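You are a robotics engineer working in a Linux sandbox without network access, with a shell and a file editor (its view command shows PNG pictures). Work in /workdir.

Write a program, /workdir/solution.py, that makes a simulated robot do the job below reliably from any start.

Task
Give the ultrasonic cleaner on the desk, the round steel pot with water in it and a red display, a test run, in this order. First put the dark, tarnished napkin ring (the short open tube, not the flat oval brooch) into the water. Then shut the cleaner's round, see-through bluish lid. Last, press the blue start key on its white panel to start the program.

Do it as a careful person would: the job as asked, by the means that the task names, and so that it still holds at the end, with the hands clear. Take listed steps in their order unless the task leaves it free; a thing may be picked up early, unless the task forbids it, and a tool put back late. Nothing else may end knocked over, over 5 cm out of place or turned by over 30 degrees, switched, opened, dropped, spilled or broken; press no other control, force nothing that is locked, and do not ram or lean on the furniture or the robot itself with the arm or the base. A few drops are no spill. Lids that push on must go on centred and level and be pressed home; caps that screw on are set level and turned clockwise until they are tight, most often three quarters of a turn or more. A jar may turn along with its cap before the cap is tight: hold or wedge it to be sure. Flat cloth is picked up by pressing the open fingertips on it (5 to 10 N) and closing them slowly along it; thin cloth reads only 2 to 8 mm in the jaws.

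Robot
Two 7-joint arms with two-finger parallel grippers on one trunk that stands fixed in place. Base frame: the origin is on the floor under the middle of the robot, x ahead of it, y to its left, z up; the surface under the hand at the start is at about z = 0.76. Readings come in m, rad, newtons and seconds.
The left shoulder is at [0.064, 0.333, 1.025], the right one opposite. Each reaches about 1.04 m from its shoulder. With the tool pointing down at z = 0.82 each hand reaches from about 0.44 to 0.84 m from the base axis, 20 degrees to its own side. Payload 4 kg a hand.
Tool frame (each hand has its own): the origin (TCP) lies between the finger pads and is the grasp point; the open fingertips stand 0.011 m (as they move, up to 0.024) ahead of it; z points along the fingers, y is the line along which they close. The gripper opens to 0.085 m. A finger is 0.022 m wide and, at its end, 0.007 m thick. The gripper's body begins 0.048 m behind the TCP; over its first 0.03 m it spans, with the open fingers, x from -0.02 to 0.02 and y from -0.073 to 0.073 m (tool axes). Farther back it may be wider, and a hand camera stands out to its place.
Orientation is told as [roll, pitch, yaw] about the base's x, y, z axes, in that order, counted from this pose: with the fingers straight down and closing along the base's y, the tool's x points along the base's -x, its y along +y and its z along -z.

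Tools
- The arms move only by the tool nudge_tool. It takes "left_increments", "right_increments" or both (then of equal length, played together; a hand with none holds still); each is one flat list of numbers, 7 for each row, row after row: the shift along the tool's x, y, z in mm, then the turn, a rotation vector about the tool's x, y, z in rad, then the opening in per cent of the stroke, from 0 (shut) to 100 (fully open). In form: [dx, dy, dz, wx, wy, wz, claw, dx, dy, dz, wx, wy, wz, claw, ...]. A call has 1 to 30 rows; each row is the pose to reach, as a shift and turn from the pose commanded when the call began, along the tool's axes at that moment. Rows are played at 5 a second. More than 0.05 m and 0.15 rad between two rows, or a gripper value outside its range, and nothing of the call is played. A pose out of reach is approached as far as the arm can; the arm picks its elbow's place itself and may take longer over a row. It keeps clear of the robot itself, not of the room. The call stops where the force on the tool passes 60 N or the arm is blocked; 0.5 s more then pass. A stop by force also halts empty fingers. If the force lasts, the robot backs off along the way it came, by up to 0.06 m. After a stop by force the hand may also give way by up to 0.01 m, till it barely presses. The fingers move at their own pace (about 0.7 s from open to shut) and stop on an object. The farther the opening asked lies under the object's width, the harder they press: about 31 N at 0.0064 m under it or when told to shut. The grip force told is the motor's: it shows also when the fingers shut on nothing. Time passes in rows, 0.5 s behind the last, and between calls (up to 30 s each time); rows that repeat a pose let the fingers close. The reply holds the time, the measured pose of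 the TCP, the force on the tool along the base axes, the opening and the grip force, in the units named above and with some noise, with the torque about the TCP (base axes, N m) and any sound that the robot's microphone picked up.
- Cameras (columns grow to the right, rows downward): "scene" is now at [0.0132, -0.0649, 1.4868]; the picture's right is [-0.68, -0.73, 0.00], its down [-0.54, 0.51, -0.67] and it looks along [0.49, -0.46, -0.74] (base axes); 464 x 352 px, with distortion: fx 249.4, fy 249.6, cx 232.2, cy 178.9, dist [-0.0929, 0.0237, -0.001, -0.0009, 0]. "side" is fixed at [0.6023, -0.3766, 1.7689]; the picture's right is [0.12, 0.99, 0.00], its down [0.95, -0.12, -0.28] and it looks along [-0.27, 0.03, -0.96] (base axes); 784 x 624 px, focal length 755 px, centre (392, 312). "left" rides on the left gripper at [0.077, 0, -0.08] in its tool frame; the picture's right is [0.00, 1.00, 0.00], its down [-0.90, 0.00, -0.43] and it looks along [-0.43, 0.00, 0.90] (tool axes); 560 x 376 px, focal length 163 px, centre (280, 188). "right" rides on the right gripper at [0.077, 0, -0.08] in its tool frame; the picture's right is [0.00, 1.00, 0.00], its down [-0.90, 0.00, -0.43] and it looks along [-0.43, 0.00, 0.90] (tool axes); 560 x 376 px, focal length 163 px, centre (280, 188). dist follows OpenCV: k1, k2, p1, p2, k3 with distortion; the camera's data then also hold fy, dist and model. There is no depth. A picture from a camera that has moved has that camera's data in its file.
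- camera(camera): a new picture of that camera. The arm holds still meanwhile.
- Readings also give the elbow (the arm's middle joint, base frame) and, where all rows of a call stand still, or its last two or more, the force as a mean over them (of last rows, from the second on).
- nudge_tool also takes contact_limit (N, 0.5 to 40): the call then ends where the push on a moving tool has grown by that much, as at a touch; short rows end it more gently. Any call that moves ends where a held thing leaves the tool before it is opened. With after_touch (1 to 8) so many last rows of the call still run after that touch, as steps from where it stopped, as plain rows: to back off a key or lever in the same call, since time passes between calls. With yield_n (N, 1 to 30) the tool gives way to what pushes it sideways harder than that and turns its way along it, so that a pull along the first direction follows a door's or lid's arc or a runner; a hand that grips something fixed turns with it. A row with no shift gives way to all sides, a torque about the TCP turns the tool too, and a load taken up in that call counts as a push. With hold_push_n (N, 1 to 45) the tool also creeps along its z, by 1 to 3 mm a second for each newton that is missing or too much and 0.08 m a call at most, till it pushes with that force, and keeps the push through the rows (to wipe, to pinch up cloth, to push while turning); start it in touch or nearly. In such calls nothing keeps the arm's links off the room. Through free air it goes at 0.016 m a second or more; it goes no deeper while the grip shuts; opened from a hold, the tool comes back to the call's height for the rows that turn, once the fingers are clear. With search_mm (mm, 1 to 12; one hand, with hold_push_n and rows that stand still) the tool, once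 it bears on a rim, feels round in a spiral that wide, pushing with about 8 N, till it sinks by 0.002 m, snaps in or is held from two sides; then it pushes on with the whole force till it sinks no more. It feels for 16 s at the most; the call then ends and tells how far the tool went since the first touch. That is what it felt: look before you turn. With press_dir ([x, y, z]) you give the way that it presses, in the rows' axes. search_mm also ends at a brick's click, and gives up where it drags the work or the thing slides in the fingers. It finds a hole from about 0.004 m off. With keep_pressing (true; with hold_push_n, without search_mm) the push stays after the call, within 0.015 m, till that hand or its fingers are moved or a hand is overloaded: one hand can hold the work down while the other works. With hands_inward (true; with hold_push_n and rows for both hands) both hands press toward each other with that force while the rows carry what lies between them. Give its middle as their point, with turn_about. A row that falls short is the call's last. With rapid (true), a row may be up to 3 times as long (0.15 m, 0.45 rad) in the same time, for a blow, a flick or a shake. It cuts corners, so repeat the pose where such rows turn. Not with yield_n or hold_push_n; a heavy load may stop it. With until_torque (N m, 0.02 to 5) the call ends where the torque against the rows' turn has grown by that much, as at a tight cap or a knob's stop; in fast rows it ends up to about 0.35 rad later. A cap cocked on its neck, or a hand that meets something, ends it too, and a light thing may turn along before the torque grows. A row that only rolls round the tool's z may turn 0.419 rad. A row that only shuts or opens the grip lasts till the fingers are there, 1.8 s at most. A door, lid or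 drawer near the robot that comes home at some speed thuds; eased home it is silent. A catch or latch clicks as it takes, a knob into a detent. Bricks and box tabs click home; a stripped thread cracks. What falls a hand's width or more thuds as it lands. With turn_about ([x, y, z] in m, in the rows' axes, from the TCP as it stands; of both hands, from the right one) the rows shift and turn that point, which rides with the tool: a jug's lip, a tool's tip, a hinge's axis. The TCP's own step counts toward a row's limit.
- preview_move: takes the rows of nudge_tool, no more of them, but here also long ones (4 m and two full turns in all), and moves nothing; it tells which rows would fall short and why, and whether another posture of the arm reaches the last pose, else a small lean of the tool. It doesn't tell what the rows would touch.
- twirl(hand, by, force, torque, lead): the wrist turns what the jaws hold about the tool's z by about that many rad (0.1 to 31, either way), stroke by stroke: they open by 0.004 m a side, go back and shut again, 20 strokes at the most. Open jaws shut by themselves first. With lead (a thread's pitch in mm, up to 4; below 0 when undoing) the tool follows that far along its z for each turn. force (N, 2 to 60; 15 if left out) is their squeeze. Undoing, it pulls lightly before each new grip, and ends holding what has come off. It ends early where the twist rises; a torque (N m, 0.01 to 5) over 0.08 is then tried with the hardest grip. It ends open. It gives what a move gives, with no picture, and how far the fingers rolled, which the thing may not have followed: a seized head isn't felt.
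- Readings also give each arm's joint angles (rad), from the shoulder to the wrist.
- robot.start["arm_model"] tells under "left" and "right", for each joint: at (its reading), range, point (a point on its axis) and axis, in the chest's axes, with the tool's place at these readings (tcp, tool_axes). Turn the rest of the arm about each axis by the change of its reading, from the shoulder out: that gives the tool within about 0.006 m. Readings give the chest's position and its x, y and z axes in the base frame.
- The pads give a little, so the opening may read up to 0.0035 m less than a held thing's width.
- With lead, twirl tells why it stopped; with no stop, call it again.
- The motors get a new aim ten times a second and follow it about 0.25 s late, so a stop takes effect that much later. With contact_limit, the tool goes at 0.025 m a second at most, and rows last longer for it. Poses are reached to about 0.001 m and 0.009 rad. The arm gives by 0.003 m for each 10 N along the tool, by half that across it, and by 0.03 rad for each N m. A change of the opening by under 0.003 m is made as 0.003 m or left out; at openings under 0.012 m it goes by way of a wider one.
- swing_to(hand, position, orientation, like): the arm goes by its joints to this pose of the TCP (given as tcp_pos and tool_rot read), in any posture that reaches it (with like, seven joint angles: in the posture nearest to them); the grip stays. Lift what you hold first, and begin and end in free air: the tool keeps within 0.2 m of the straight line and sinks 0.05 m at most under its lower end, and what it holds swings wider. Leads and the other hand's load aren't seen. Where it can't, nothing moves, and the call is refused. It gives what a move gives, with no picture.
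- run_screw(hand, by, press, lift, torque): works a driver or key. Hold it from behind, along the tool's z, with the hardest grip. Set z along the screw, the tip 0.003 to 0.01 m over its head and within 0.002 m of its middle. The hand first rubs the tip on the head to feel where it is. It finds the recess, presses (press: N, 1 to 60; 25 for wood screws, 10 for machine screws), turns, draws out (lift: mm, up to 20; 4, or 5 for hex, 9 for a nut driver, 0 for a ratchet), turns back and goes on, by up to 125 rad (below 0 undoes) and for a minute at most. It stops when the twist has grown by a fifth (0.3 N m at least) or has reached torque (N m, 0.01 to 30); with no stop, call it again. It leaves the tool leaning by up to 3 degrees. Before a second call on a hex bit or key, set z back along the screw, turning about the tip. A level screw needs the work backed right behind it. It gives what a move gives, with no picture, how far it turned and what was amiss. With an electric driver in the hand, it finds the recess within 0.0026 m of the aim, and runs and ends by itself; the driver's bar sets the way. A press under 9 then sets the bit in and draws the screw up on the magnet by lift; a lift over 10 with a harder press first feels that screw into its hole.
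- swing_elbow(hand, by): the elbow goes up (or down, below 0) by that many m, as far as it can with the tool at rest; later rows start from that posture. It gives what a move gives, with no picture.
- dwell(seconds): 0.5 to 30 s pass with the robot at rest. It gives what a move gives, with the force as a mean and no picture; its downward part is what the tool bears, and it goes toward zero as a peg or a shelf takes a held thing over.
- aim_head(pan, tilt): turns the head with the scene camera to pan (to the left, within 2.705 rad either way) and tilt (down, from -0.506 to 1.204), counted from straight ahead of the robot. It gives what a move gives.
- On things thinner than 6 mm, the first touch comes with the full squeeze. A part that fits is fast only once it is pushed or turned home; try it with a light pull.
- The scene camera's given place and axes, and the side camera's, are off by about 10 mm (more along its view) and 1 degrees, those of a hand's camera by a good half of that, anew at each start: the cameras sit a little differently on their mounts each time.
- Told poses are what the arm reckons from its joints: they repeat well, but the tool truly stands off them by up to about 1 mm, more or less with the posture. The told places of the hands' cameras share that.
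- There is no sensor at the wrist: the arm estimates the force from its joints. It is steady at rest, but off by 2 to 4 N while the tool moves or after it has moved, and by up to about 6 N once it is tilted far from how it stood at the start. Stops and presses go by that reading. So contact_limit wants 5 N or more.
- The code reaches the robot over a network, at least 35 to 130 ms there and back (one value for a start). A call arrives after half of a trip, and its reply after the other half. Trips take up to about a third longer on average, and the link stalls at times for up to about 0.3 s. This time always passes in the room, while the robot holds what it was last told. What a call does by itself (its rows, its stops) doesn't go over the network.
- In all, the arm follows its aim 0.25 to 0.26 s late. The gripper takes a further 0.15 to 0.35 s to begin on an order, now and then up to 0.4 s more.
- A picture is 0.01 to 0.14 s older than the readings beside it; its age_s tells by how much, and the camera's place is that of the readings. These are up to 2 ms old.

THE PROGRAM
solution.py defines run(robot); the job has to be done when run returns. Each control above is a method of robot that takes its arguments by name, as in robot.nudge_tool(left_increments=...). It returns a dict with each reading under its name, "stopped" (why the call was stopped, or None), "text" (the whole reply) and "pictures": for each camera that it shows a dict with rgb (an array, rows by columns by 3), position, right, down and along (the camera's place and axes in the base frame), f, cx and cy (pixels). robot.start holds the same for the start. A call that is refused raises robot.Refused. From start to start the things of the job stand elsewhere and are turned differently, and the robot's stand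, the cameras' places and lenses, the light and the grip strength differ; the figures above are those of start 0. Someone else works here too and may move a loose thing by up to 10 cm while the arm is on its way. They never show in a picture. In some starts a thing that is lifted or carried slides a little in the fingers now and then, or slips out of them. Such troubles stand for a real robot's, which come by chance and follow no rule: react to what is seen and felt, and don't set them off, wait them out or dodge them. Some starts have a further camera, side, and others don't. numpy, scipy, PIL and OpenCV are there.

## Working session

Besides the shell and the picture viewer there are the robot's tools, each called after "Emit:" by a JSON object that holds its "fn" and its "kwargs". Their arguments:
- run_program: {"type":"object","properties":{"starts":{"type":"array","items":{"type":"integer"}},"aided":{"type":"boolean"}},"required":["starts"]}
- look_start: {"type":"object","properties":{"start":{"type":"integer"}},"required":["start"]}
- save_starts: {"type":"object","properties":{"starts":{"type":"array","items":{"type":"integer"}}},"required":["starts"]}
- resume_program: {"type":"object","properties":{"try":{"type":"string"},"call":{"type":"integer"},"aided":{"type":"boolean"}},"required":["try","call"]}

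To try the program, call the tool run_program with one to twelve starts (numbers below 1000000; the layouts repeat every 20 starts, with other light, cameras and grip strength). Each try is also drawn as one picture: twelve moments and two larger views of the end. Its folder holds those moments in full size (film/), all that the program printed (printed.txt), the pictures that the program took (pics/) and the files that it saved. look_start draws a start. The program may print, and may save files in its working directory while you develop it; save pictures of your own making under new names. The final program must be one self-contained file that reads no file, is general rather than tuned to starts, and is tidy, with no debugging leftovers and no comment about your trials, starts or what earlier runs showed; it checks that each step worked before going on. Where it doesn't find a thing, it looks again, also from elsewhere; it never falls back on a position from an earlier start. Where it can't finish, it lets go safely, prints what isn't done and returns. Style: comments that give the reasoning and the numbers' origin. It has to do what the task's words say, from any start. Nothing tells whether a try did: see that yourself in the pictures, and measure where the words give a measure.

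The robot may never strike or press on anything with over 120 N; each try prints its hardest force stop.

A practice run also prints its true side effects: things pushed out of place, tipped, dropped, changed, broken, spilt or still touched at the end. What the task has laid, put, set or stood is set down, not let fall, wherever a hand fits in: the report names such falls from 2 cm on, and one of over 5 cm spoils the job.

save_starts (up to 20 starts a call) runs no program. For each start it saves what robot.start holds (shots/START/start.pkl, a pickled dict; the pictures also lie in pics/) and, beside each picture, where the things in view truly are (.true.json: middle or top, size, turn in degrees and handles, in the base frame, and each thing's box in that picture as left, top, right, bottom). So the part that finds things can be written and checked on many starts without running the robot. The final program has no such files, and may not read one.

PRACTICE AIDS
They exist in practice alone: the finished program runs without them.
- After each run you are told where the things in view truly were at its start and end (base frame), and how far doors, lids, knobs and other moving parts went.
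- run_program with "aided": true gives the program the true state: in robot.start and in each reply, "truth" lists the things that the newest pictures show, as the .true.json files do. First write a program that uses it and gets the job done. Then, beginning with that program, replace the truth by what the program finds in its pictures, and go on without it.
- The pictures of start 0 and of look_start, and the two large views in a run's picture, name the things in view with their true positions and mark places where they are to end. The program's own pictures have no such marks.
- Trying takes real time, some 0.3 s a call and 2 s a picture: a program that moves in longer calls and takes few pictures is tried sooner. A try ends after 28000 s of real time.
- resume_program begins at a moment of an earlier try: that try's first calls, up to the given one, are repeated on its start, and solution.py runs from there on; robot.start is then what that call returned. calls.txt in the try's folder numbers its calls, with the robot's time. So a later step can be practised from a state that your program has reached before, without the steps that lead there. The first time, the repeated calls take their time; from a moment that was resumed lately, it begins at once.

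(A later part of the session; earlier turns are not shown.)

```bash
cd /workdir && cat solution.py | sed -n 860,1150p
```

```text
        axes = tool_axes(cleaner.pose[2] + swivel, -lean * cleaner.front + slant * cleaner.side)
        pos = spot - axes @ [FINGER_HALF, 0.0, tip_ahead(0.0)]
        options.append((abs(swivel) + lean + abs(slant), pos, axes))
    return cheapest(arm, options, 0.0, cleaner, bottle, "press the start key", tips=False)


# ---------------------------------------------------------------- the job

INWARD, OUTWARD = -0.35, 0.7    # perches: the middle is free of the room, the flank of the other arm

# Lookouts, as the place looked at, the way from it to the hand (None: from above) and the twist.
# A camera's mount shows only when the hand turns about all its axes, hence six round the cleaner.
CLEANER_MIDDLE, DESK_MIDDLE = (0.05, 0.0, 0.08), (0.2, -0.12, 0.0)
ROUND_CLEANER = [(CLEANER_MIDDLE, way, twist)
                 for way, twist in ((None, 0.0), (0.8, 0.7), (-0.8, -0.5), (-1.6, -1.4), (0.0, 1.4), (1.6, -0.7))]
ROUND_DESK = [((front, side, 0.0), None, 0.0)
              for front, side in ((0.0, -0.3), (0.35, -0.35), (0.35, 0.1), (0.2, -0.12))]


class Job:
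    """The three steps, and what is known of the desk."""

    def __init__(self, robot):
        self.arms = [Arm(robot, hand) for hand in ("left", "right")]
        self.arm = self.idle = None     # one works while the other is parked
        self.scout = None               # the one that looks round the desk
        self.cleaner = self.bottle = None
        self.taken_at = None            # the pose in which the ring in the hand was taken

    # ------------------------------------------------------------ looking

    def find_cleaner(self):
        """From above the robot's middle, near and far, and then to either side."""
        views = []
        for twist in (0.0, 1.4, -1.4):
            for lean in (0.15, 0.6):
                for arm in sorted(self.arms, key=lambda one: one.sign * one.pos[1]):
                    arm.perch(INWARD, twist, lean)
                    views.append(arm.look())
            self.cleaner, fit = spot_cleaner(views)
            if fit > 0.3:
                self.scout = plan_lid(self.arms, self.cleaner)[0]
                return self.use(self.scout)
        raise Unfinished("the cleaner was not found")

    def park(self, arm):
        """On the perch that is farther from the wall."""
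        arm.perch(max((INWARD, OUTWARD), key=lambda way: heading(arm.sign * way) @ self.cleaner.front))

    def use(self, arm):
        if arm is not self.arm:
            self.arm, self.idle = arm, next(one for one in self.arms if one is not arm)
            self.park(self.idle)
        if not arm.calibrated:
            self.locate()

    def look_at(self, local, way=None, twist=0.0, away=0.22):
        """A picture of a place given from the cleaner. The hand stays before the pot's axis, well off
        the wall, and gives way toward the cleaner where its own shoulder or the other hand is near."""
        wished = np.array(local) + (0.0 if way is None else away * heading(way))
        wished[0] = max(wished[0], 0.03)
        other = np.array([self.idle.pos, wrist_of(self.idle.pos, self.idle.axes)])
        for standpoint in self.cleaner.place(np.linspace(wished, CLEANER_MIDDLE, 11)):
            pos, axes = self.arm.aimed(self.cleaner.place(local), standpoint, twist)
            own = np.array([pos, wrist_of(pos, axes)])
            apart = np.linalg.norm((other[:, None] - own)[..., :2], axis=-1).min()
            if self.arm.elbow_room(pos, axes) > 0 and self.cleaner.local(own)[1, 0] > -0.02 and apart > 0.27:
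                break
        self.arm.travel(pos, axes)
        return self.arm.look()

    def locate(self):
        """Brings the cleaner, its lid and the bottle up to date; three sides do once the mount is known."""
        for count in (3 if self.arm.calibrated else 6, 6, 6):
            views = [self.look_at(*lookout) for lookout in ROUND_CLEANER[:count]]
            cleaner, fit = spot_cleaner(views)
            if fit > 0.25:
                self.cleaner, self.bottle, agreeing = fit_cleaner(views, spot_lid(views, cleaner), spot_bottle(views))
                if agreeing >= 1.5 * count:     # half of the three landmarks in each picture
                    self.arm.calibrated = True
                    return
        raise Unfinished("the cleaner could not be made out closely")

    def scouted(self, *lookout):
        """Always by the same camera, so that a picture can be held against its earlier ones."""
        self.use(self.scout)
        return self.look_at(*lookout)

    # ------------------------------------------------------------ the ring

    def nearer_arm(self, ring):
        """The one with the shorter longest reach, to ring and pot; reaching across counts extra."""
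        def effort(arm):
            reach = max(np.linalg.norm((place - arm.shoulder)[:2]) for place in (ring.middle, self.cleaner.foot))
            return reach + 0.5 * max(0.0, -arm.sign * ring.middle[1] - 0.05)

        return min(self.arms, key=effort)

    def take_ring(self, overview):
        """Searches from one lookout after the other till the ring is in the hand. Gives the ring as
        it was found, and its foot in the tool's axes."""
        further = (self.scouted(*lookout) for lookout in 2 * (ROUND_CLEANER + ROUND_DESK))
        for view in itertools.chain([overview], further):
            for guesses in spot_rings(view, self.cleaner):
                self.use(self.nearer_arm(guesses[0]))
                place, disturbed = self.cleaner.local(guesses[0].middle), is_new(view, guesses[0])
                views = [self.look_at(place, way, 0.0, 0.12) for way in (0.9, -0.9, None)]
                ring, fit = fit_ring(views, guesses, view.eye) if disturbed else move_ring(views, guesses[0])
                if fit > (FAIR_FIT if disturbed else GOOD_FIT) and is_tarnished(views, ring):
                    held = self.pick(ring, clutter(views[-1], ring.middle, 0.07))
                    if held is not None:
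                        return ring, held
                    print("The ring could not be taken where it was seen; looking again.")
                    break       # it may have been moved, so this picture is out of date
        raise Unfinished("the napkin ring was not found in a place where the hand can take it")

    def pick(self, ring, clutter):
        """Gives the ring's foot in the tool's axes, or None if it is not in the hand."""
        arm = self.arm
        try:
            if ring.lying:
                pos, axes = plan_ends_grip(arm, ring, self.cleaner, self.bottle)
            else:
                pos, axes = plan_wall_grip(arm, ring, self.cleaner, self.bottle, clutter)
        except Unfinished:
            return None
        # The curved 0.0035 m wall reads 0.006 to 0.009 between flat pads.
        opening, width, way_out = (ENDS_OPENING, RING_HEIGHT, UP) if ring.lying else (WALL_OPENING, 0.008, ring.axis)
        arm.grip(opening)
        if not arm.over(pos, axes) or not arm.cross(pos + 0.09 * UP, axes):
            return None
        # A last look from close by: it may have been moved meanwhile.
        seen, fit = move_ring([arm.look()], ring)
        if fit < (FAIR_FIT if ring.lying else GOOD_FIT) or np.linalg.norm(seen.middle - ring.middle) > 0.008:
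            return None
        pos = pos + seen.middle - ring.middle
        arm.go(pos + 0.035 * way_out, axes, step=0.02)
        arm.go(pos, axes, step=0.005, contact_limit=7)
        if np.linalg.norm(arm.pos - pos) < 0.008:       # more would leave less than half of the hold
            arm.grip(0.0)
            if abs(arm.opening - width) < 0.005:
                self.taken_at = arm.pos, arm.axes
                held = (seen.foot - arm.pos) @ arm.axes
                arm.go(arm.pos + 0.02 * way_out, step=0.01)
                return held
        self.release(opening, way_out)
        return None

    def carry(self, pos, axes):
        """To above this pose, just over the rim and the bottle, or over the lid if that is in the
        way. Tells whether the ring has come along."""
        arm = self.arm
        for z in (DESK + RIM_TOP + 0.065, TRAVEL):      # the ring hangs up to 0.05 under the TCP
            end = at_height(pos, z), arm.within_reach(at_height(pos, z), axes)
            if clearance(arm.line((at_height(arm.pos, z), arm.axes), end), 0.01, self.cleaner, self.bottle) > 0.02:
                break
        arm.rise(z)
        return arm.holding() and arm.cross(*end, hop=0.12) and arm.holding()

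    def lower(self, pos, axes):
        """Down till the ring, or the fingertips beside it, bear on something. Tells whether that is about
        at this pose: the ring may have slid in the fingers, either way, by the 17 mm that they hold."""
        arm = self.arm
        touched = (arm.go(pos + 0.02 * UP, axes, step=0.005, contact_limit=7)["stopped"]
                   or arm.go(pos - 0.022 * UP, axes, step=0.002, contact_limit=5)["stopped"])
        return touched and -0.021 < arm.pos[2] - pos[2] < 0.017

    def release(self, opening, way_out):
        self.arm.grip(opening)
        self.arm.go(self.arm.pos + 0.04 * way_out, step=0.01)

    def put_back(self):
        """Should the ring be in the hand, it goes back to where it was taken."""
        if self.arm.holding() and self.carry(*self.taken_at):
            self.lower(*self.taken_at)
            self.release(self.arm.opening + 0.011, UP)

    def stand_up(self, overview):
        """On its side the ring would stick half out of the water, so it is first tipped onto its end."""
        arm = self.arm
        bareness = clutter(overview, self.cleaner.place(DESK_MIDDLE), 0.12)
        pos, axes = plan_stand_up(arm, self.cleaner, self.bottle, bareness)
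        if self.carry(pos, tool_axes(side_and_lean(axes)[0], np.zeros(3))):
            if arm.cross(arm.pos, axes, hop=0.04) and self.lower(pos, axes):
                self.release(ENDS_OPENING, -axes[:, 2])     # the lower finger slides out from under it
        self.put_back()

    def set_down(self, held):
        """Stands the ring on the tank's floor; it is let go only once that floor has been felt."""
        arm = self.arm
        for _ in range(2):
            pos, axes = plan_set_down(arm, held, self.cleaner, self.bottle)
            if self.carry(pos, axes):
                seen, _, agreeing = fit_cleaner([arm.look()], self.cleaner, None)
                if agreeing and np.linalg.norm(seen.foot - self.cleaner.foot) < 0.008 and self.lower(pos, axes):
                    self.release(RELEASE_OPENING, UP)
            if not arm.holding():
                return
            self.locate()
        print("The ring would not go down into the pot; taking it anew.")
        self.put_back()

    def in_water(self):
        """An empty pot scores under 0.15, one with the ring over 0.6 from the best side."""
        return any(ring_in_water([self.look_at(TANK_FLOOR * UP, way, twist, 0.08)], self.cleaner) > 0.3
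                   for way, twist in ((None, 0.0), (0.8, 0.7), (-0.8, -0.7)))

    def put_ring_in_water(self):
        """A ring that slips out of the fingers on the way is looked for and taken anew."""
        for _ in range(12):
            overview = self.scouted(DESK_MIDDLE)
            ring, held = self.take_ring(overview)
            if ring.lying:
                self.stand_up(overview)
            else:
                self.set_down(held)
            if self.arm.aimed_opening == 0 and not self.arm.holding():
                print("The ring has slipped out of the fingers.")
            if self.in_water():
                return
        raise Unfinished("the ring could not be brought into the pot")

    # ------------------------------------------------------------ the lid and the key

    def lead_lid(self):
        """Left to itself the lid would fall from halfway, so it is led all the way by its knob."""
        arm, slant = plan_lid([self.arm], self.cleaner)
        pos, axes = knob_pose(self.cleaner, self.cleaner.lid, slant)
        before = pos - 0.06 * axes[:, 2]
        arm.grip(KNOB_WIDTH + 0.022)
        if not arm.over(before, axes) or arm.go(before, axes)["stopped"]:
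            return
        if not arm.go(pos, axes, step=0.005, contact_limit=7)["stopped"]:
            arm.grip(KNOB_WIDTH - 0.002)        # a light grip, in which the knob can pivot
            # 4 degrees a row, then half of one to ease it home, and a little beyond as it lags by one.
            angles = np.radians([*np.arange(np.degrees(self.cleaner.lid) - 3, 8, -4), *np.arange(7, -1.6, -0.5)])
            arm.play([knob_pose(self.cleaner, angle, slant) for angle in angles])
        self.release(KNOB_WIDTH + 0.022, -arm.axes[:, 2])

    def shut_lid(self):
        self.use(self.scout)
        self.locate()
        for _ in range(4):
            self.lead_lid()
            self.locate()
            if self.cleaner.lid == 0:
                return
        raise Unfinished("the lid could not be shut")

    def running(self):
        return lamp_glow(self.arm.look(), self.cleaner) > -0.2      # dark it reads about -1, lit +0.5

    def press_start(self):
        """Done only when the lamp goes from dark to lit under a press, each harder than the last. A
        program that a knock has set going too early is stopped by one press and started by the next.
        The aim allows for the key's 3 mm, the errors of sight and the arm's 0.3 mm a newton."""
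        arm = self.arm
        for force in (8, 14, 24, 40, 40):
            pos, axes = plan_press(arm, self.cleaner, self.bottle)
            above = pos + 0.012 * UP
            arm.grip(0.0)
            if (arm.over(pos, axes) and arm.cross(pos + 0.05 * UP, axes)
                    and not arm.go(above, axes, step=0.005, contact_limit=7)["stopped"]):
                early = self.running()
                arm.go(pos - (0.008 + 0.0004 * force) * UP, axes, step=0.002, contact_limit=force)
                arm.go(above, axes)
                if early:
                    print("The program was running too early; starting it anew.")
                elif self.running():
                    return
            self.locate()
        raise Unfinished("the lamp did not light")

    def withdraw(self):
        if self.arm:
            self.put_back()
            self.park(self.arm)


def run(robot):
    job = Job(robot)
    left = [("find the cleaner", job.find_cleaner), ("put the ring into the water", job.put_ring_in_water),
            ("shut the lid", job.shut_lid), ("start the program", job.press_start)]
    try:
        while left:
            left[0][1]()
            left.pop(0)
        print("The ring is in the water, the lid is shut and the cleaner is running.")
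    except (Unfinished, robot.Refused) as trouble:
        print(f"Stopped, as {trouble}. Not done: {', '.join(name for name, _ in left)}.")
    job.withdraw()
```

Emit:
{"fn": "run_program", "kwargs": {"starts": [312,313,314,315,316,317,318,319,320,321,322,323], "aided": false}}

```text
start 312: the program ran to its end; ended at 238 s after 113 calls; force stops 0; side effects: none; picture: runs/030_start312/film.png
truly, at the start (base frame, m): napkin ring middle [0.797, 0.088, 0.773], turned 13.0 degrees; ultrasonic bath top [0.731, -0.01, 0.825], turned -135.0 degrees; ultrasonic cleaner lid middle [0.791, -0.07, 0.954], turned to 105.0 degrees (shut 0.0, open 105.0); ultrasonic cleaner start key middle [0.653, 0.023, 0.823], slid to -0.0 (shut 0.0, open 0.003); silver cleaner cap middle [0.572, -0.056, 0.881], turned -135.0 degrees; silver cleaner bottle middle [0.572, -0.056, 0.823], turned -135.0 degrees
truly, at the end (base frame, m): napkin ring middle [0.738, -0.006, 0.838], turned -61.0 degrees; ultrasonic bath top [0.732, -0.01, 0.825], turned -135.0 degrees; ultrasonic cleaner lid middle [0.73, -0.008, 0.89], turned to -0.0 degrees (shut 0.0, open 105.0); ultrasonic cleaner start key middle [0.654, 0.022, 0.823], slid to -0.0 (shut 0.0, open 0.003); silver cleaner cap middle [0.572, -0.056, 0.881], turned -135.0 degrees; silver cleaner bottle middle [0.572, -0.056, 0.823], turned -135.0 degrees
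truly, parts that move: ultrasonic cleaner lid turns from 0 (shut) to 105 (open) degrees: 105 at the start, -0 to 105 on the way, -0 at the end; ultrasonic cleaner start key slides from 0 (shut) to 3 (open) mm: -0 at the start, -0 to 1.6 on the way, -0 at the end; telephone key erase slides from 0 (shut) to 3 (open) mm: -0 at the start, -0 to -0 on the way, -0 at the end; telephone key nine slides from 0 (shut) to 3 (open) mm: -0 at the start, -0 to -0 on the way, -0 at the end; telephone key six slides from 0 (shut) to 3 (open) mm: -0 at the start, -0 to -0 on the way, -0 at the end; telephone key zero slides from 0 (shut) to 3 (open) mm: -0 at the start, -0 to -0 on the way, -0 at the end; telephone key three slides from 0 (shut) to 3 (open) mm: -0 at the start, -0 to -0 on the way, -0 at the end; desk right side top drawer slides from 0 (shut) to 449 (open) mm: 0 at the start, 0 to 0 on the way, 0 at the end
The ring is in the water, the lid is shut and the cleaner is running.

start 313: the program ran to its end; ended at 253 s after 115 calls; force stops 0; side effects: none; picture: runs/030_start313/film.png
truly, at the start (base frame, m): napkin ring middle [0.652, 0.297, 0.773], turned 65.0 degrees; ultrasonic bath top [0.731, -0.01, 0.825], turned -135.0 degrees; ultrasonic cleaner lid middle [0.791, -0.07, 0.954], turned to 105.0 degrees (shut 0.0, open 105.0); ultrasonic cleaner start key middle [0.653, 0.023, 0.823], slid to -0.0 (shut 0.0, open 0.003); silver cleaner cap middle [0.572, -0.056, 0.881], turned -135.0 degrees; brooch middle [0.547, 0.089, 0.767], turned 135.0 degrees; silver cleaner bottle middle [0.572, -0.056, 0.823], turned -135.0 degrees
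truly, at the end (base frame, m): napkin ring middle [0.731, -0.007, 0.838], turned -69.0 degrees; ultrasonic bath top [0.73, -0.01, 0.825], turned -136.0 degrees; ultrasonic cleaner lid middle [0.728, -0.008, 0.89], turned to -0.0 degrees (shut 0.0, open 105.0); ultrasonic cleaner start key middle [0.653, 0.024, 0.823], slid to -0.0 (shut 0.0, open 0.003); silver cleaner cap middle [0.572, -0.056, 0.881], turned -135.0 degrees; silver cleaner bottle middle [0.572, -0.056, 0.823], turned -135.0 degrees
truly, parts that move: ultrasonic cleaner lid turns from 0 (shut) to 105 (open) degrees: 105 at the start, -0 to 105 on the way, -0 at the end; ultrasonic cleaner start key slides from 0 (shut) to 3 (open) mm: -0 at the start, -0 to 2.3 on the way, -0 at the end; telephone key erase slides from 0 (shut) to 3 (open) mm: -0 at the start, -0 to -0 on the way, -0 at the end; telephone key nine slides from 0 (shut) to 3 (open) mm: -0 at the start, -0 to -0 on the way, -0 at the end; telephone key six slides from 0 (shut) to 3 (open) mm: -0 at the start, -0 to -0 on the way, -0 at the end; telephone key zero slides from 0 (shut) to 3 (open) mm: -0 at the start, -0 to -0 on the way, -0 at the end; telephone key three slides from 0 (shut) to 3 (open) mm: -0 at the start, -0 to -0 on the way, -0 at the end; telephone key eight slides from 0 (shut) to 3 (open) mm: -0 at the start, -0 to -0 on the way, -0 at the end
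The ring is in the water, the lid is shut and the cleaner is running.

start 314: the program ran to its end; ended at 238 s after 115 calls; force stops 0; side effects: none; picture: runs/030_start314/film.png
truly, at the start (base frame, m): napkin ring middle [0.549, 0.151, 0.773], turned -91.0 degrees; ultrasonic bath top [0.767, -0.045, 0.825], turned -135.0 degrees; ultrasonic cleaner lid middle [0.827, -0.105, 0.954], turned to 105.0 degrees (shut 0.0, open 105.0); ultrasonic cleaner start key middle [0.689, -0.013, 0.823], slid to -0.0 (shut 0.0, open 0.003); silver cleaner cap middle [0.607, -0.091, 0.881], turned -135.0 degrees; brooch middle [0.583, 0.054, 0.767], turned 135.0 degrees; silver cleaner bottle middle [0.607, -0.091, 0.823], turned -135.0 degrees
truly, at the end (base frame, m): napkin ring middle [0.78, -0.041, 0.838], turned -84.0 degrees; ultrasonic bath top [0.765, -0.045, 0.825], turned -134.0 degrees; ultrasonic cleaner lid middle [0.764, -0.044, 0.89], turned to -0.0 degrees (shut 0.0, open 105.0); ultrasonic cleaner start key middle [0.687, -0.014, 0.823], slid to -0.0 (shut 0.0, open 0.003); silver cleaner cap middle [0.607, -0.091, 0.881], turned -135.0 degrees; silver cleaner bottle middle [0.607, -0.091, 0.823], turned -135.0 degrees
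truly, parts that move: ultrasonic cleaner lid turns from 0 (shut) to 105 (open) degrees: 105 at the start, -0 to 105 on the way, -0 at the end; ultrasonic cleaner start key slides from 0 (shut) to 3 (open) mm: -0 at the start, -0 to 2.3 on the way, -0 at the end; telephone key erase slides from 0 (shut) to 3 (open) mm: -0 at the start, -0 to -0 on the way, -0 at the end; telephone key nine slides from 0 (shut) to 3 (open) mm: -0 at the start, -0 to -0 on the way, -0 at the end; telephone key six slides from 0 (shut) to 3 (open) mm: -0 at the start, -0 to -0 on the way, -0 at the end; telephone key zero slides from 0 (shut) to 3 (open) mm: -0 at the start, -0 to -0 on the way, -0 at the end; telephone key three slides from 0 (shut) to 3 (open) mm: -0 at the start, -0 to -0 on the way, -0 at the end; desk right side top drawer slides from 0 (shut) to 449 (open) mm: 0 at the start, 0 to 0 on the way, 0 at the end
The ring is in the water, the lid is shut and the cleaner is running.

start 315: the program ran to its end; ended at 272 s after 133 calls; force stops 0; side effects: none; picture: runs/030_start315/film.png
truly, at the start (base frame, m): napkin ring middle [0.702, 0.333, 0.773], turned -139.0 degrees; ultrasonic bath top [0.767, -0.045, 0.825], turned -135.0 degrees; ultrasonic cleaner lid middle [0.827, -0.105, 0.954], turned to 105.0 degrees (shut 0.0, open 105.0); ultrasonic cleaner start key middle [0.689, -0.013, 0.823], slid to -0.0 (shut 0.0, open 0.003); silver cleaner cap middle [0.607, -0.091, 0.881], turned -135.0 degrees; silver cleaner bottle middle [0.607, -0.091, 0.823], turned -135.0 degrees; brooch middle [0.583, 0.054, 0.767], turned 135.0 degrees
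truly, at the end (base frame, m): napkin ring middle [0.778, -0.046, 0.838], turned -139.0 degrees; ultrasonic bath top [0.766, -0.045, 0.825], turned -135.0 degrees; ultrasonic cleaner lid middle [0.765, -0.044, 0.89], turned to -0.0 degrees (shut 0.0, open 105.0); ultrasonic cleaner start key middle [0.688, -0.013, 0.823], slid to -0.0 (shut 0.0, open 0.003); silver cleaner cap middle [0.607, -0.091, 0.881], turned -135.0 degrees; silver cleaner bottle middle [0.607, -0.091, 0.823], turned -135.0 degrees
truly, parts that move: ultrasonic cleaner lid turns from 0 (shut) to 105 (open) degrees: 105 at the start, -0 to 105 on the way, -0 at the end; ultrasonic cleaner start key slides from 0 (shut) to 3 (open) mm: -0 at the start, -0 to 3 on the way, -0 at the end; telephone key erase slides from 0 (shut) to 3 (open) mm: -0 at the start, -0 to -0 on the way, -0 at the end; telephone key nine slides from 0 (shut) to 3 (open) mm: -0 at the start, -0 to -0 on the way, -0 at the end; telephone key six slides from 0 (shut) to 3 (open) mm: -0 at the start, -0 to -0 on the way, -0 at the end; telephone key zero slides from 0 (shut) to 3 (open) mm: -0 at the start, -0 to -0 on the way, -0 at the end; telephone key three slides from 0 (shut) to 3 (open) mm: -0 at the start, -0 to -0 on the way, -0 at the end; telephone key eight slides from 0 (shut) to 3 (open) mm: -0 at the start, -0 to -0 on the way, -0 at the end
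The ring is in the water, the lid is shut and the cleaner is running.

start 316: the program ran to its end; ended at 192 s after 91 calls; force stops 0; side effects: none; picture: runs/030_start316/film.png
truly, at the start (base frame, m): napkin ring middle [0.535, 0.098, 0.773], turned -62.0 degrees; ultrasonic bath top [0.731, -0.081, 0.825], turned -135.0 degrees; ultrasonic cleaner lid middle [0.791, -0.141, 0.954], turned to 105.0 degrees (shut 0.0, open 105.0); ultrasonic cleaner start key middle [0.653, -0.048, 0.823], slid to -0.0 (shut 0.0, open 0.003); silver cleaner cap middle [0.572, -0.127, 0.881], turned -135.0 degrees; silver cleaner bottle middle [0.572, -0.127, 0.823], turned -135.0 degrees; brooch middle [0.547, 0.018, 0.767], turned 135.0 degrees
truly, at the end (base frame, m): napkin ring middle [0.721, -0.081, 0.838], turned -35.0 degrees; ultrasonic bath top [0.731, -0.081, 0.825], turned -135.0 degrees; ultrasonic cleaner lid middle [0.73, -0.08, 0.89], turned to -0.0 degrees (shut 0.0, open 105.0); ultrasonic cleaner start key middle [0.654, -0.048, 0.823], slid to -0.0 (shut 0.0, open 0.003); silver cleaner cap middle [0.572, -0.127, 0.881], turned -135.0 degrees; silver cleaner bottle middle [0.572, -0.127, 0.823], turned -135.0 degrees
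truly, parts that move: ultrasonic cleaner lid turns from 0 (shut) to 105 (open) degrees: 105 at the start, -0 to 105 on the way, -0 at the end; ultrasonic cleaner start key slides from 0 (shut) to 3 (open) mm: -0 at the start, -0 to 1.8 on the way, -0 at the end; desk right side top drawer slides from 0 (shut) to 449 (open) mm: 0 at the start, 0 to 0 on the way, 0 at the end; telephone key erase slides from 0 (shut) to 3 (open) mm: -0 at the start, -0 to -0 on the way, -0 at the end
The ring is in the water, the lid is shut and the cleaner is running.

start 317: the program ran to its end; ended at 250 s after 116 calls; force stops 0; side effects: none; picture: runs/030_start317/film.png
truly, at the start (base frame, m): napkin ring middle [0.559, 0.305, 0.773], turned -163.0 degrees; ultrasonic bath top [0.696, -0.045, 0.825], turned -135.0 degrees; ultrasonic cleaner lid middle [0.756, -0.105, 0.954], turned to 105.0 degrees (shut 0.0, open 105.0); ultrasonic cleaner start key middle [0.618, -0.013, 0.823], slid to -0.0 (shut 0.0, open 0.003); silver cleaner cap middle [0.537, -0.091, 0.881], turned -135.0 degrees; silver cleaner bottle middle [0.537, -0.091, 0.823], turned -135.0 degrees; brooch middle [0.512, 0.054, 0.767], turned 135.0 degrees
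truly, at the end (base frame, m): napkin ring middle [0.69, -0.047, 0.838], turned 149.0 degrees; ultrasonic bath top [0.695, -0.043, 0.825], turned -133.0 degrees; ultrasonic cleaner lid middle [0.693, -0.042, 0.89], turned to -0.0 degrees (shut 0.0, open 105.0); ultrasonic cleaner start key middle [0.616, -0.013, 0.823], slid to -0.0 (shut 0.0, open 0.003); silver cleaner cap middle [0.537, -0.091, 0.881], turned -135.0 degrees; silver cleaner bottle middle [0.537, -0.091, 0.823], turned -135.0 degrees
truly, parts that move: ultrasonic cleaner lid turns from 0 (shut) to 105 (open) degrees: 105 at the start, -0 to 105 on the way, -0 at the end; ultrasonic cleaner start key slides from 0 (shut) to 3 (open) mm: -0 at the start, -0 to 2.1 on the way, -0 at the end; telephone key three slides from 0 (shut) to 3 (open) mm: -0 at the start, -0 to -0 on the way, -0 at the end; telephone key two slides from 0 (shut) to 3 (open) mm: -0 at the start, -0 to -0 on the way, -0 at the end; desk right side top drawer slides from 0 (shut) to 449 (open) mm: 0 at the start, 0 to 0 on the way, 0 at the end
The ring is in the water, the lid is shut and the cleaner is running.

start 318: the program ran to its end; ended at 250 s after 116 calls; force stops 0; side effects: none; picture: runs/030_start318/film.png
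truly, at the start (base frame, m): napkin ring middle [0.539, 0.24, 0.773], turned 115.0 degrees; ultrasonic bath top [0.696, -0.116, 0.825], turned -135.0 degrees; ultrasonic cleaner lid middle [0.756, -0.176, 0.954], turned to 105.0 degrees (shut 0.0, open 105.0); ultrasonic cleaner start key middle [0.618, -0.083, 0.823], slid to -0.0 (shut 0.0, open 0.003); silver cleaner cap middle [0.537, -0.162, 0.881], turned -135.0 degrees; silver cleaner bottle middle [0.537, -0.162, 0.823], turned -135.0 degrees; brooch middle [0.512, -0.017, 0.767], turned 135.0 degrees; ultrasonic cleaner middle [0.684, -0.104, 0.823], turned -135.0 degrees
truly, at the end (base frame, m): napkin ring middle [0.703, -0.117, 0.838], turned -14.0 degrees; ultrasonic bath top [0.696, -0.116, 0.825], turned -135.0 degrees; ultrasonic cleaner lid middle [0.694, -0.115, 0.89], turned to -0.0 degrees (shut 0.0, open 105.0); ultrasonic cleaner start key middle [0.618, -0.084, 0.823], slid to -0.0 (shut 0.0, open 0.003); silver cleaner cap middle [0.537, -0.162, 0.881], turned -135.0 degrees; silver cleaner bottle middle [0.537, -0.162, 0.823], turned -135.0 degrees
truly, parts that move: ultrasonic cleaner lid turns from 0 (shut) to 105 (open) degrees: 105 at the start, -0 to 105 on the way, -0 at the end; ultrasonic cleaner start key slides from 0 (shut) to 3 (open) mm: -0 at the start, -0 to 2.7 on the way, -0 at the end; telephone key erase slides from 0 (shut) to 3 (open) mm: -0 at the start, -0 to -0 on the way, -0 at the end; telephone key nine slides from 0 (shut) to 3 (open) mm: -0 at the start, -0 to -0 on the way, -0 at the end; telephone key six slides from 0 (shut) to 3 (open) mm: -0 at the start, -0 to -0 on the way, -0 at the end; telephone key zero slides from 0 (shut) to 3 (open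) mm: -0 at the start, -0 to -0 on the way, -0 at the end; desk right side top drawer slides from 0 (shut) to 449 (open) mm: 0 at the start, 0 to 0 on the way, 0 at the end
The ring is in the water, the lid is shut and the cleaner is running.

start 319: the program ran to its end; ended at 202 s after 92 calls; force stops 0; side effects: none; picture: runs/030_start319/film.png
truly, at the start (base frame, m): napkin ring middle [0.4, 0.098, 0.773], turned -26.0 degrees; ultrasonic bath top [0.696, -0.116, 0.825], turned -135.0 degrees; ultrasonic cleaner lid middle [0.756, -0.176, 0.954], turned to 105.0 degrees (shut 0.0, open 105.0); ultrasonic cleaner start key middle [0.618, -0.083, 0.823], slid to -0.0 (shut 0.0, open 0.003); silver cleaner cap middle [0.537, -0.162, 0.881], turned -135.0 degrees; brooch middle [0.512, -0.017, 0.767], turned 135.0 degrees; silver cleaner bottle middle [0.537, -0.162, 0.823], turned -135.0 degrees; ultrasonic cleaner middle [0.684, -0.104, 0.823], turned -135.0 degrees
truly, at the end (base frame, m): napkin ring middle [0.682, -0.116, 0.838], turned 47.0 degrees; ultrasonic bath top [0.696, -0.116, 0.825], turned -135.0 degrees; ultrasonic cleaner lid middle [0.694, -0.114, 0.89], turned to -0.0 degrees (shut 0.0, open 105.0); ultrasonic cleaner start key middle [0.618, -0.084, 0.823], slid to -0.0 (shut 0.0, open 0.003); silver cleaner cap middle [0.537, -0.162, 0.881], turned -135.0 degrees; silver cleaner bottle middle [0.537, -0.162, 0.823], turned -135.0 degrees; brooch middle [0.512, -0.017, 0.767], turned 135.0 degrees
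truly, parts that move: ultrasonic cleaner lid turns from 0 (shut) to 105 (open) degrees: 105 at the start, -0 to 105 on the way, -0 at the end; ultrasonic cleaner start key slides from 0 (shut) to 3 (open) mm: -0 at the start, -0 to 1.9 on the way, -0 at the end; desk right side top drawer slides from 0 (shut) to 449 (open) mm: 0 at the start, 0 to 0 on the way, 0 at the end
The ring is in the water, the lid is shut and the cleaner is running.

start 320: the program ran to its end; ended at 211 s after 117 calls; force stops 0; side effects: none; picture: runs/030_start320/film.png
truly, at the start (base frame, m): napkin ring middle [0.543, -0.248, 0.773], turned -71.0 degrees; ultrasonic bath top [0.46, -0.474, 0.825], turned -180.0 degrees; ultrasonic cleaner lid middle [0.46, -0.559, 0.954], turned to 105.0 degrees (shut 0.0, open 105.0); ultrasonic cleaner start key middle [0.428, -0.396, 0.823], slid to -0.0 (shut 0.0, open 0.003); silver cleaner cap middle [0.315, -0.394, 0.881], turned -180.0 degrees; silver cleaner bottle middle [0.315, -0.394, 0.823], turned -180.0 degrees; ultrasonic cleaner middle [0.46, -0.457, 0.823], turned -180.0 degrees
truly, at the end (base frame, m): napkin ring middle [0.454, -0.486, 0.838], turned -92.0 degrees; ultrasonic bath top [0.46, -0.474, 0.825], turned -180.0 degrees; ultrasonic cleaner lid middle [0.46, -0.472, 0.89], turned to -0.0 degrees (shut 0.0, open 105.0); ultrasonic cleaner start key middle [0.428, -0.396, 0.823], slid to -0.0 (shut 0.0, open 0.003); silver cleaner cap middle [0.315, -0.394, 0.881], turned -180.0 degrees; brooch middle [0.4, -0.274, 0.767], turned 90.0 degrees; silver cleaner bottle middle [0.315, -0.394, 0.823], turned -180.0 degrees; ultrasonic cleaner middle [0.46, -0.457, 0.823], turned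 -180.0 degrees
truly, parts that move: ultrasonic cleaner lid turns from 0 (shut) to 105 (open) degrees: 105 at the start, -0 to 105 on the way, -0 at the end; ultrasonic cleaner start key slides from 0 (shut) to 3 (open) mm: -0 at the start, -0 to 2.2 on the way, -0 at the end; telephone key erase slides from 0 (shut) to 3 (open) mm: -0 at the start, -0 to -0 on the way, -0 at the end; telephone key nine slides from 0 (shut) to 3 (open) mm: -0 at the start, -0 to -0 on the way, -0 at the end; telephone key six slides from 0 (shut) to 3 (open) mm: -0 at the start, -0 to -0 on the way, -0 at the end; telephone key zero slides from 0 (shut) to 3 (open) mm: -0 at the start, -0 to -0 on the way, -0 at the end; desk right side top drawer slides from 0 (shut) to 449 (open) mm: 0 at the start, 0 to 0 on the way, 0 at the end
The ring could not be taken where it was seen; looking again.
The ring is in the water, the lid is shut and the cleaner is running.

start 321: the program ran to its end; ended at 204 s after 92 calls; force stops 0; side effects: none; picture: runs/030_start321/film.png
truly, at the start (base frame, m): napkin ring middle [0.595, -0.025, 0.773], turned -124.0 degrees; ultrasonic bath top [0.731, -0.081, 0.825], turned -135.0 degrees; ultrasonic cleaner lid middle [0.791, -0.141, 0.954], turned to 105.0 degrees (shut 0.0, open 105.0); ultrasonic cleaner start key middle [0.653, -0.048, 0.823], slid to -0.0 (shut 0.0, open 0.003); silver cleaner cap middle [0.572, -0.127, 0.881], turned -135.0 degrees; brooch middle [0.547, 0.018, 0.767], turned 135.0 degrees; silver cleaner bottle middle [0.572, -0.127, 0.823], turned -135.0 degrees; ultrasonic cleaner middle [0.719, -0.069, 0.823], turned -135.0 degrees
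truly, at the end (base frame, m): napkin ring middle [0.724, -0.095, 0.838], turned -135.0 degrees; ultrasonic bath top [0.731, -0.081, 0.825], turned -136.0 degrees; ultrasonic cleaner lid middle [0.729, -0.08, 0.89], turned to -0.0 degrees (shut 0.0, open 105.0); ultrasonic cleaner start key middle [0.653, -0.048, 0.823], slid to -0.0 (shut 0.0, open 0.003); silver cleaner cap middle [0.572, -0.127, 0.881], turned -135.0 degrees; silver cleaner bottle middle [0.572, -0.127, 0.823], turned -135.0 degrees
truly, parts that move: ultrasonic cleaner lid turns from 0 (shut) to 105 (open) degrees: 105 at the start, -0 to 105 on the way, -0 at the end; ultrasonic cleaner start key slides from 0 (shut) to 3 (open) mm: -0 at the start, -0 to 2 on the way, -0 at the end; desk right side top drawer slides from 0 (shut) to 449 (open) mm: 0 at the start, 0 to 0 on the way, 0 at the end
The ring is in the water, the lid is shut and the cleaner is running.

start 322: the program ran to its end; ended at 292 s after 147 calls; force stops 0; side effects: none; picture: runs/030_start322/film.png
truly, at the start (base frame, m): napkin ring middle [0.703, 0.335, 0.773], turned -149.0 degrees; ultrasonic bath top [0.731, -0.01, 0.825], turned -135.0 degrees; ultrasonic cleaner lid middle [0.791, -0.07, 0.954], turned to 105.0 degrees (shut 0.0, open 105.0); ultrasonic cleaner start key middle [0.653, 0.023, 0.823], slid to -0.0 (shut 0.0, open 0.003); silver cleaner cap middle [0.572, -0.056, 0.881], turned -135.0 degrees; silver cleaner bottle middle [0.572, -0.056, 0.823], turned -135.0 degrees; brooch middle [0.547, 0.089, 0.767], turned 135.0 degrees
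truly, at the end (base frame, m): napkin ring middle [0.732, -0.008, 0.838], turned -111.0 degrees; ultrasonic bath top [0.731, -0.01, 0.825], turned -135.0 degrees; ultrasonic cleaner lid middle [0.73, -0.008, 0.89], turned to -0.0 degrees (shut 0.0, open 105.0); ultrasonic cleaner start key middle [0.653, 0.023, 0.823], slid to -0.0 (shut 0.0, open 0.003); silver cleaner cap middle [0.572, -0.056, 0.881], turned -135.0 degrees; silver cleaner bottle middle [0.572, -0.056, 0.823], turned -135.0 degrees
truly, parts that move: ultrasonic cleaner lid turns from 0 (shut) to 105 (open) degrees: 105 at the start, -0 to 105 on the way, -0 at the end; ultrasonic cleaner start key slides from 0 (shut) to 3 (open) mm: -0 at the start, -0 to 2.5 on the way, -0 at the end; telephone key erase slides from 0 (shut) to 3 (open) mm: -0 at the start, -0 to -0 on the way, -0 at the end; telephone key nine slides from 0 (shut) to 3 (open) mm: -0 at the start, -0 to -0 on the way, -0 at the end; telephone key six slides from 0 (shut) to 3 (open) mm: -0 at the start, -0 to -0 on the way, -0 at the end; telephone key zero slides from 0 (shut) to 3 (open) mm: -0 at the start, -0 to -0 on the way, -0 at the end; telephone key three slides from 0 (shut) to 3 (open) mm: -0 at the start, -0 to -0 on the way, -0 at the end; telephone key play slides from 0 (shut) to 3 (open) mm: -0 at the start, -0 to -0 on the way, -0 at the end
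The ring has slipped out of the fingers.
The ring is in the water, the lid is shut and the cleaner is running.

start 323: the program ran to its end; ended at 287 s after 141 calls; force stops 0; side effects: none; picture: runs/030_start323/film.png
truly, at the start (base frame, m): napkin ring middle [0.567, 0.298, 0.773], turned 100.0 degrees; ultrasonic bath top [0.696, -0.045, 0.825], turned -135.0 degrees; ultrasonic cleaner lid middle [0.756, -0.105, 0.954], turned to 105.0 degrees (shut 0.0, open 105.0); ultrasonic cleaner start key middle [0.618, -0.013, 0.823], slid to -0.0 (shut 0.0, open 0.003); silver cleaner cap middle [0.537, -0.091, 0.881], turned -135.0 degrees; silver cleaner bottle middle [0.537, -0.091, 0.823], turned -135.0 degrees
truly, at the end (base frame, m): napkin ring middle [0.689, -0.048, 0.838], turned 172.0 degrees; ultrasonic bath top [0.696, -0.045, 0.825], turned -135.0 degrees; ultrasonic cleaner lid middle [0.695, -0.044, 0.89], turned to -0.0 degrees (shut 0.0, open 105.0); ultrasonic cleaner start key middle [0.618, -0.013, 0.823], slid to -0.0 (shut 0.0, open 0.003); silver cleaner cap middle [0.537, -0.091, 0.881], turned -135.0 degrees; silver cleaner bottle middle [0.537, -0.091, 0.823], turned -135.0 degrees
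truly, parts that move: ultrasonic cleaner lid turns from 0 (shut) to 105 (open) degrees: 105 at the start, -0 to 105 on the way, -0 at the end; ultrasonic cleaner start key slides from 0 (shut) to 3 (open) mm: -0 at the start, -0 to 1.6 on the way, -0 at the end; telephone key erase slides from 0 (shut) to 3 (open) mm: -0 at the start, -0 to -0 on the way, -0 at the end; telephone key nine slides from 0 (shut) to 3 (open) mm: -0 at the start, -0 to -0 on the way, -0 at the end; telephone key six slides from 0 (shut) to 3 (open) mm: -0 at the start, -0 to -0 on the way, -0 at the end; telephone key zero slides from 0 (shut) to 3 (open) mm: -0 at the start, -0 to -0 on the way, -0 at the end; telephone key three slides from 0 (shut) to 3 (open) mm: -0 at the start, -0 to -0 on the way, -0 at the end; desk right side top drawer slides from 0 (shut) to 449 (open) mm: 0 at the start, 0 to 0 on the way, 0 at the end
The ring could not be taken where it was seen; looking again.
The ring is in the water, the lid is shut and the cleaner is running.
```

```bash
cd /workdir && cat dev/lamps.py; python3 dev/lamps.py 030; ls runs/030_start322 runs/030_start322/film; for s in 315 320 322 323; do echo == $s; grep -i -n "thud\|click\|sound\|crack" runs/030_start$s/calls.txt | head; done
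```

```text
import sys,glob,cv2,numpy as np,re
ims=[]
for d in sorted(glob.glob('runs/%s_start*'%sys.argv[1])):
    P=sorted(glob.glob(d+'/pics/*_left.png')+glob.glob(d+'/pics/*_right.png'),key=lambda p:int(re.findall(r'/(\d+)_',p)[-1]))[-2:]
    row=[]
    for p in P:
        im=cv2.imread(p)[130:250,215:345]; im=cv2.resize(im,(195,180),interpolation=cv2.INTER_CUBIC); row.append(im)
    im=np.hstack(row); cv2.putText(im,d.split('start')[1],(3,15),0,0.6,(0,255,255),2); ims.append(im)
while len(ims)%3: ims.append(ims[0]*0)
cv2.imwrite('dev/m.png',np.vstack([np.hstack(ims[k:k+3]) for k in range(0,len(ims),3)]))
runs/030_start322:
calls.txt
film
film.png
pics
printed.txt
solution.py

runs/030_start322/film:
00_0s.png
01_25s.png
02_47s.png
03_68s.png
04_87s.png
05_106s.png
06_127s.png
07_152s.png
08_182s.png
09_218s.png
10_262s.png
11_292s.png
== 315
== 320
== 322
== 323
```

View /workdir/dev/m.png

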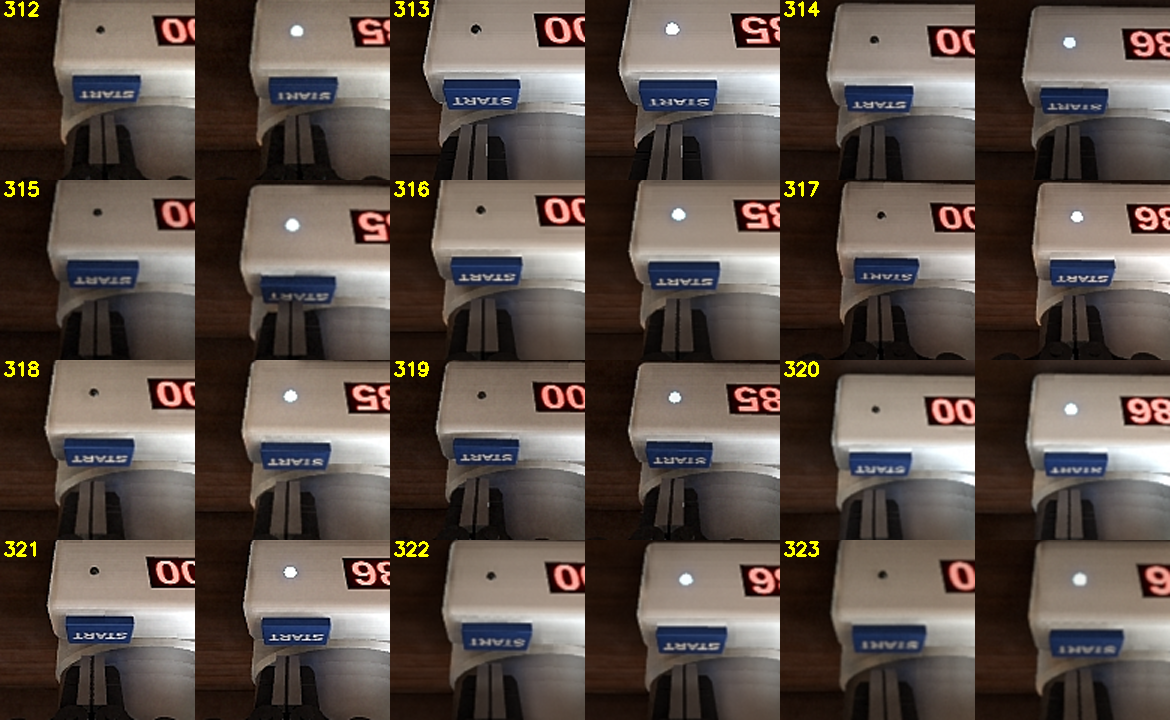

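```bash
cd /workdir && cat runs/030_start315/calls.txt | cut -c1-170 | tail -45; cat dev/seq.py
```

```text
89 177.3 s swing_to
90 178.2 s nudge_tool
91 181.4 s nudge_tool
92 182.9 s nudge_tool
93 189.5 s nudge_tool
94 192.4 s nudge_tool
95 194.4 s nudge_tool
96 195.9 s nudge_tool
97 197.4 s nudge_tool
98 201.5 s swing_to
99 205.5 s swing_to
100 205.6 s camera
101 208.7 s swing_to
102 208.7 s camera
103 211.9 s swing_to
104 211.9 s camera
105 213.9 s nudge_tool
106 218.0 s swing_to
107 222.3 s swing_to
108 223.8 s swing_to
109 226.0 s nudge_tool
110 226.0 s camera
111 229.0 s nudge_tool
112 229.9 s nudge_tool
113 229.9 s camera
114 231.9 s nudge_tool
115 235.1 s swing_to
116 238.2 s swing_to
117 238.3 s camera
118 241.4 s swing_to
119 241.5 s camera
120 245.0 s swing_to
121 245.0 s camera
122 246.2 s nudge_tool
123 250.3 s swing_to
124 254.5 s swing_to
125 256.0 s swing_to
126 258.2 s nudge_tool
127 258.2 s camera
128 261.4 s nudge_tool
129 262.3 s nudge_tool
130 262.3 s camera
131 264.5 s nudge_tool
132 268.5 s swing_to
133 271.8 s swing_to
import sys,glob,cv2,numpy as np,re
d=sys.argv[1]; a,b=int(sys.argv[2]),int(sys.argv[3])
P=sorted([p for p in glob.glob(d+'/pics/*_left.png')+glob.glob(d+'/pics/*_right.png') if '/000_' not in p],key=lambda p:int(re.findall(r'/(\d+)_',p)[-1]))
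ims=[]
for k in range(a,b):
    im=cv2.imread(P[k])[10:260,110:450].copy(); im=(255*(im/255.)**0.75).astype(np.uint8); cv2.putText(im,'%d %s'%(k,P[k].split('/')[-1]),(3,15),0,0.5,(0,255,255)); ims.append(im)
while len(ims)%4: ims.append(ims[0]*0)
cv2.imwrite(sys.argv[4],np.vstack([np.hstack(ims[k:k+4]) for k in range(0,len(ims),4)]))
```

```bash
cd /workdir && cat runs/030_start322/calls.txt | cut -c1-170 | sed -n 38,112p
```

```text
38 84.3 s swing_to
39 86.6 s swing_to
40 86.7 s camera
41 89.9 s swing_to
42 90.0 s camera
43 93.7 s swing_to
44 97.1 s swing_to
45 97.1 s camera
46 100.2 s swing_to
47 103.3 s swing_to
48 103.3 s camera
49 106.2 s swing_to
50 107.8 s swing_to
51 107.8 s camera
52 110.6 s swing_to
53 110.7 s camera
54 112.5 s swing_to
55 112.5 s camera
56 115.1 s nudge_tool
57 117.4 s swing_to
58 119.1 s swing_to
59 119.2 s camera
60 120.5 s nudge_tool
61 122.6 s nudge_tool
62 124.0 s nudge_tool
63 125.1 s nudge_tool
64 127.4 s nudge_tool
65 129.3 s nudge_tool
66 131.6 s swing_to
67 133.1 s swing_to
68 133.2 s camera
69 136.0 s swing_to
70 136.1 s camera
71 141.8 s swing_to
72 141.8 s camera
73 144.4 s swing_to
74 145.9 s swing_to
75 147.9 s swing_to
76 149.7 s swing_to
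77 152.2 s swing_to
78 152.2 s camera
79 156.1 s swing_to
80 157.9 s swing_to
81 160.0 s swing_to
82 161.8 s swing_to
83 161.9 s camera
84 164.9 s swing_to
85 164.9 s camera
86 166.7 s swing_to
87 166.8 s camera
88 169.2 s nudge_tool
89 171.5 s swing_to
90 173.4 s swing_to
91 173.5 s camera
92 174.7 s nudge_tool
93 176.8 s nudge_tool
94 178.2 s nudge_tool
95 179.3 s nudge_tool
96 181.8 s nudge_tool
97 183.4 s swing_to
98 185.2 s swing_to
99 186.9 s swing_to
100 187.0 s camera
101 190.3 s nudge_tool
102 193.7 s nudge_tool
103 195.0 s nudge_tool
104 196.6 s nudge_tool
105 198.3 s nudge_tool
106 203.6 s swing_to
107 203.6 s camera
108 206.2 s swing_to
109 208.0 s swing_to
110 210.3 s swing_to
111 212.0 s swing_to
112 214.4 s swing_to
```

View /workdir/runs/030_start322/film.png

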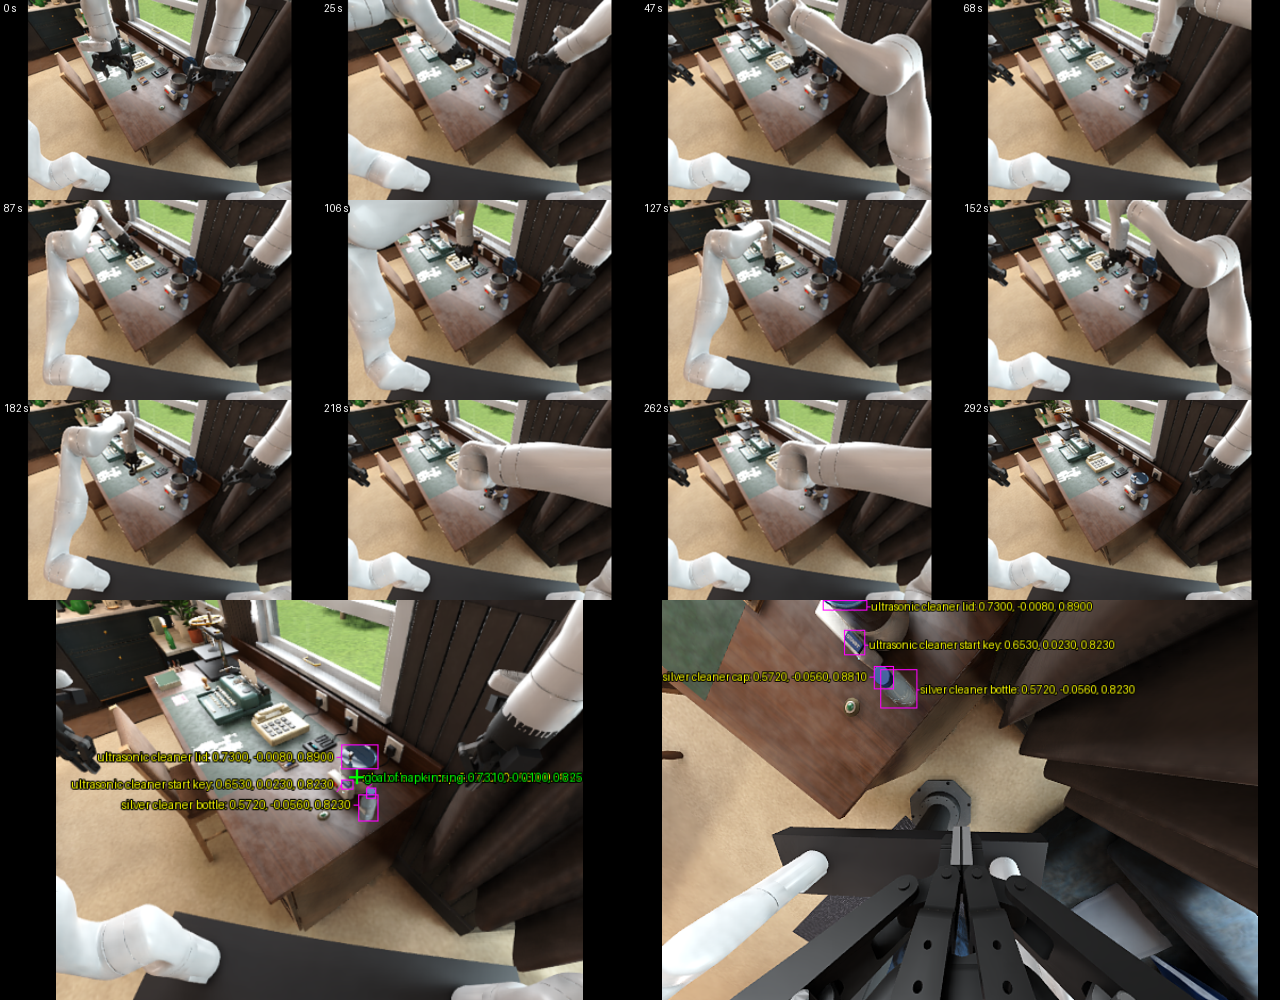

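```bash
cd /workdir && for s in 315 320 322 323; do ls runs/030_start$s/pics/*_left.png runs/030_start$s/pics/*_right.png | grep -v /000_ | wc -l; done; n=$(ls runs/030_start315/pics/*_left.png runs/030_start315/pics/*_right.png | grep -v /000_ | wc -l); python3 dev/seq.py runs/030_start315 $((n-7)) $n dev/m1.png; python3 dev/seq.py runs/030_start320 10 22 dev/m2.png;  python3 dev/seq.py runs/030_start323 16 28 dev/m3.png; python3 dev/seq.py runs/030_start322 16 32 dev/m4.png
```

```text
36
30
39
36
```

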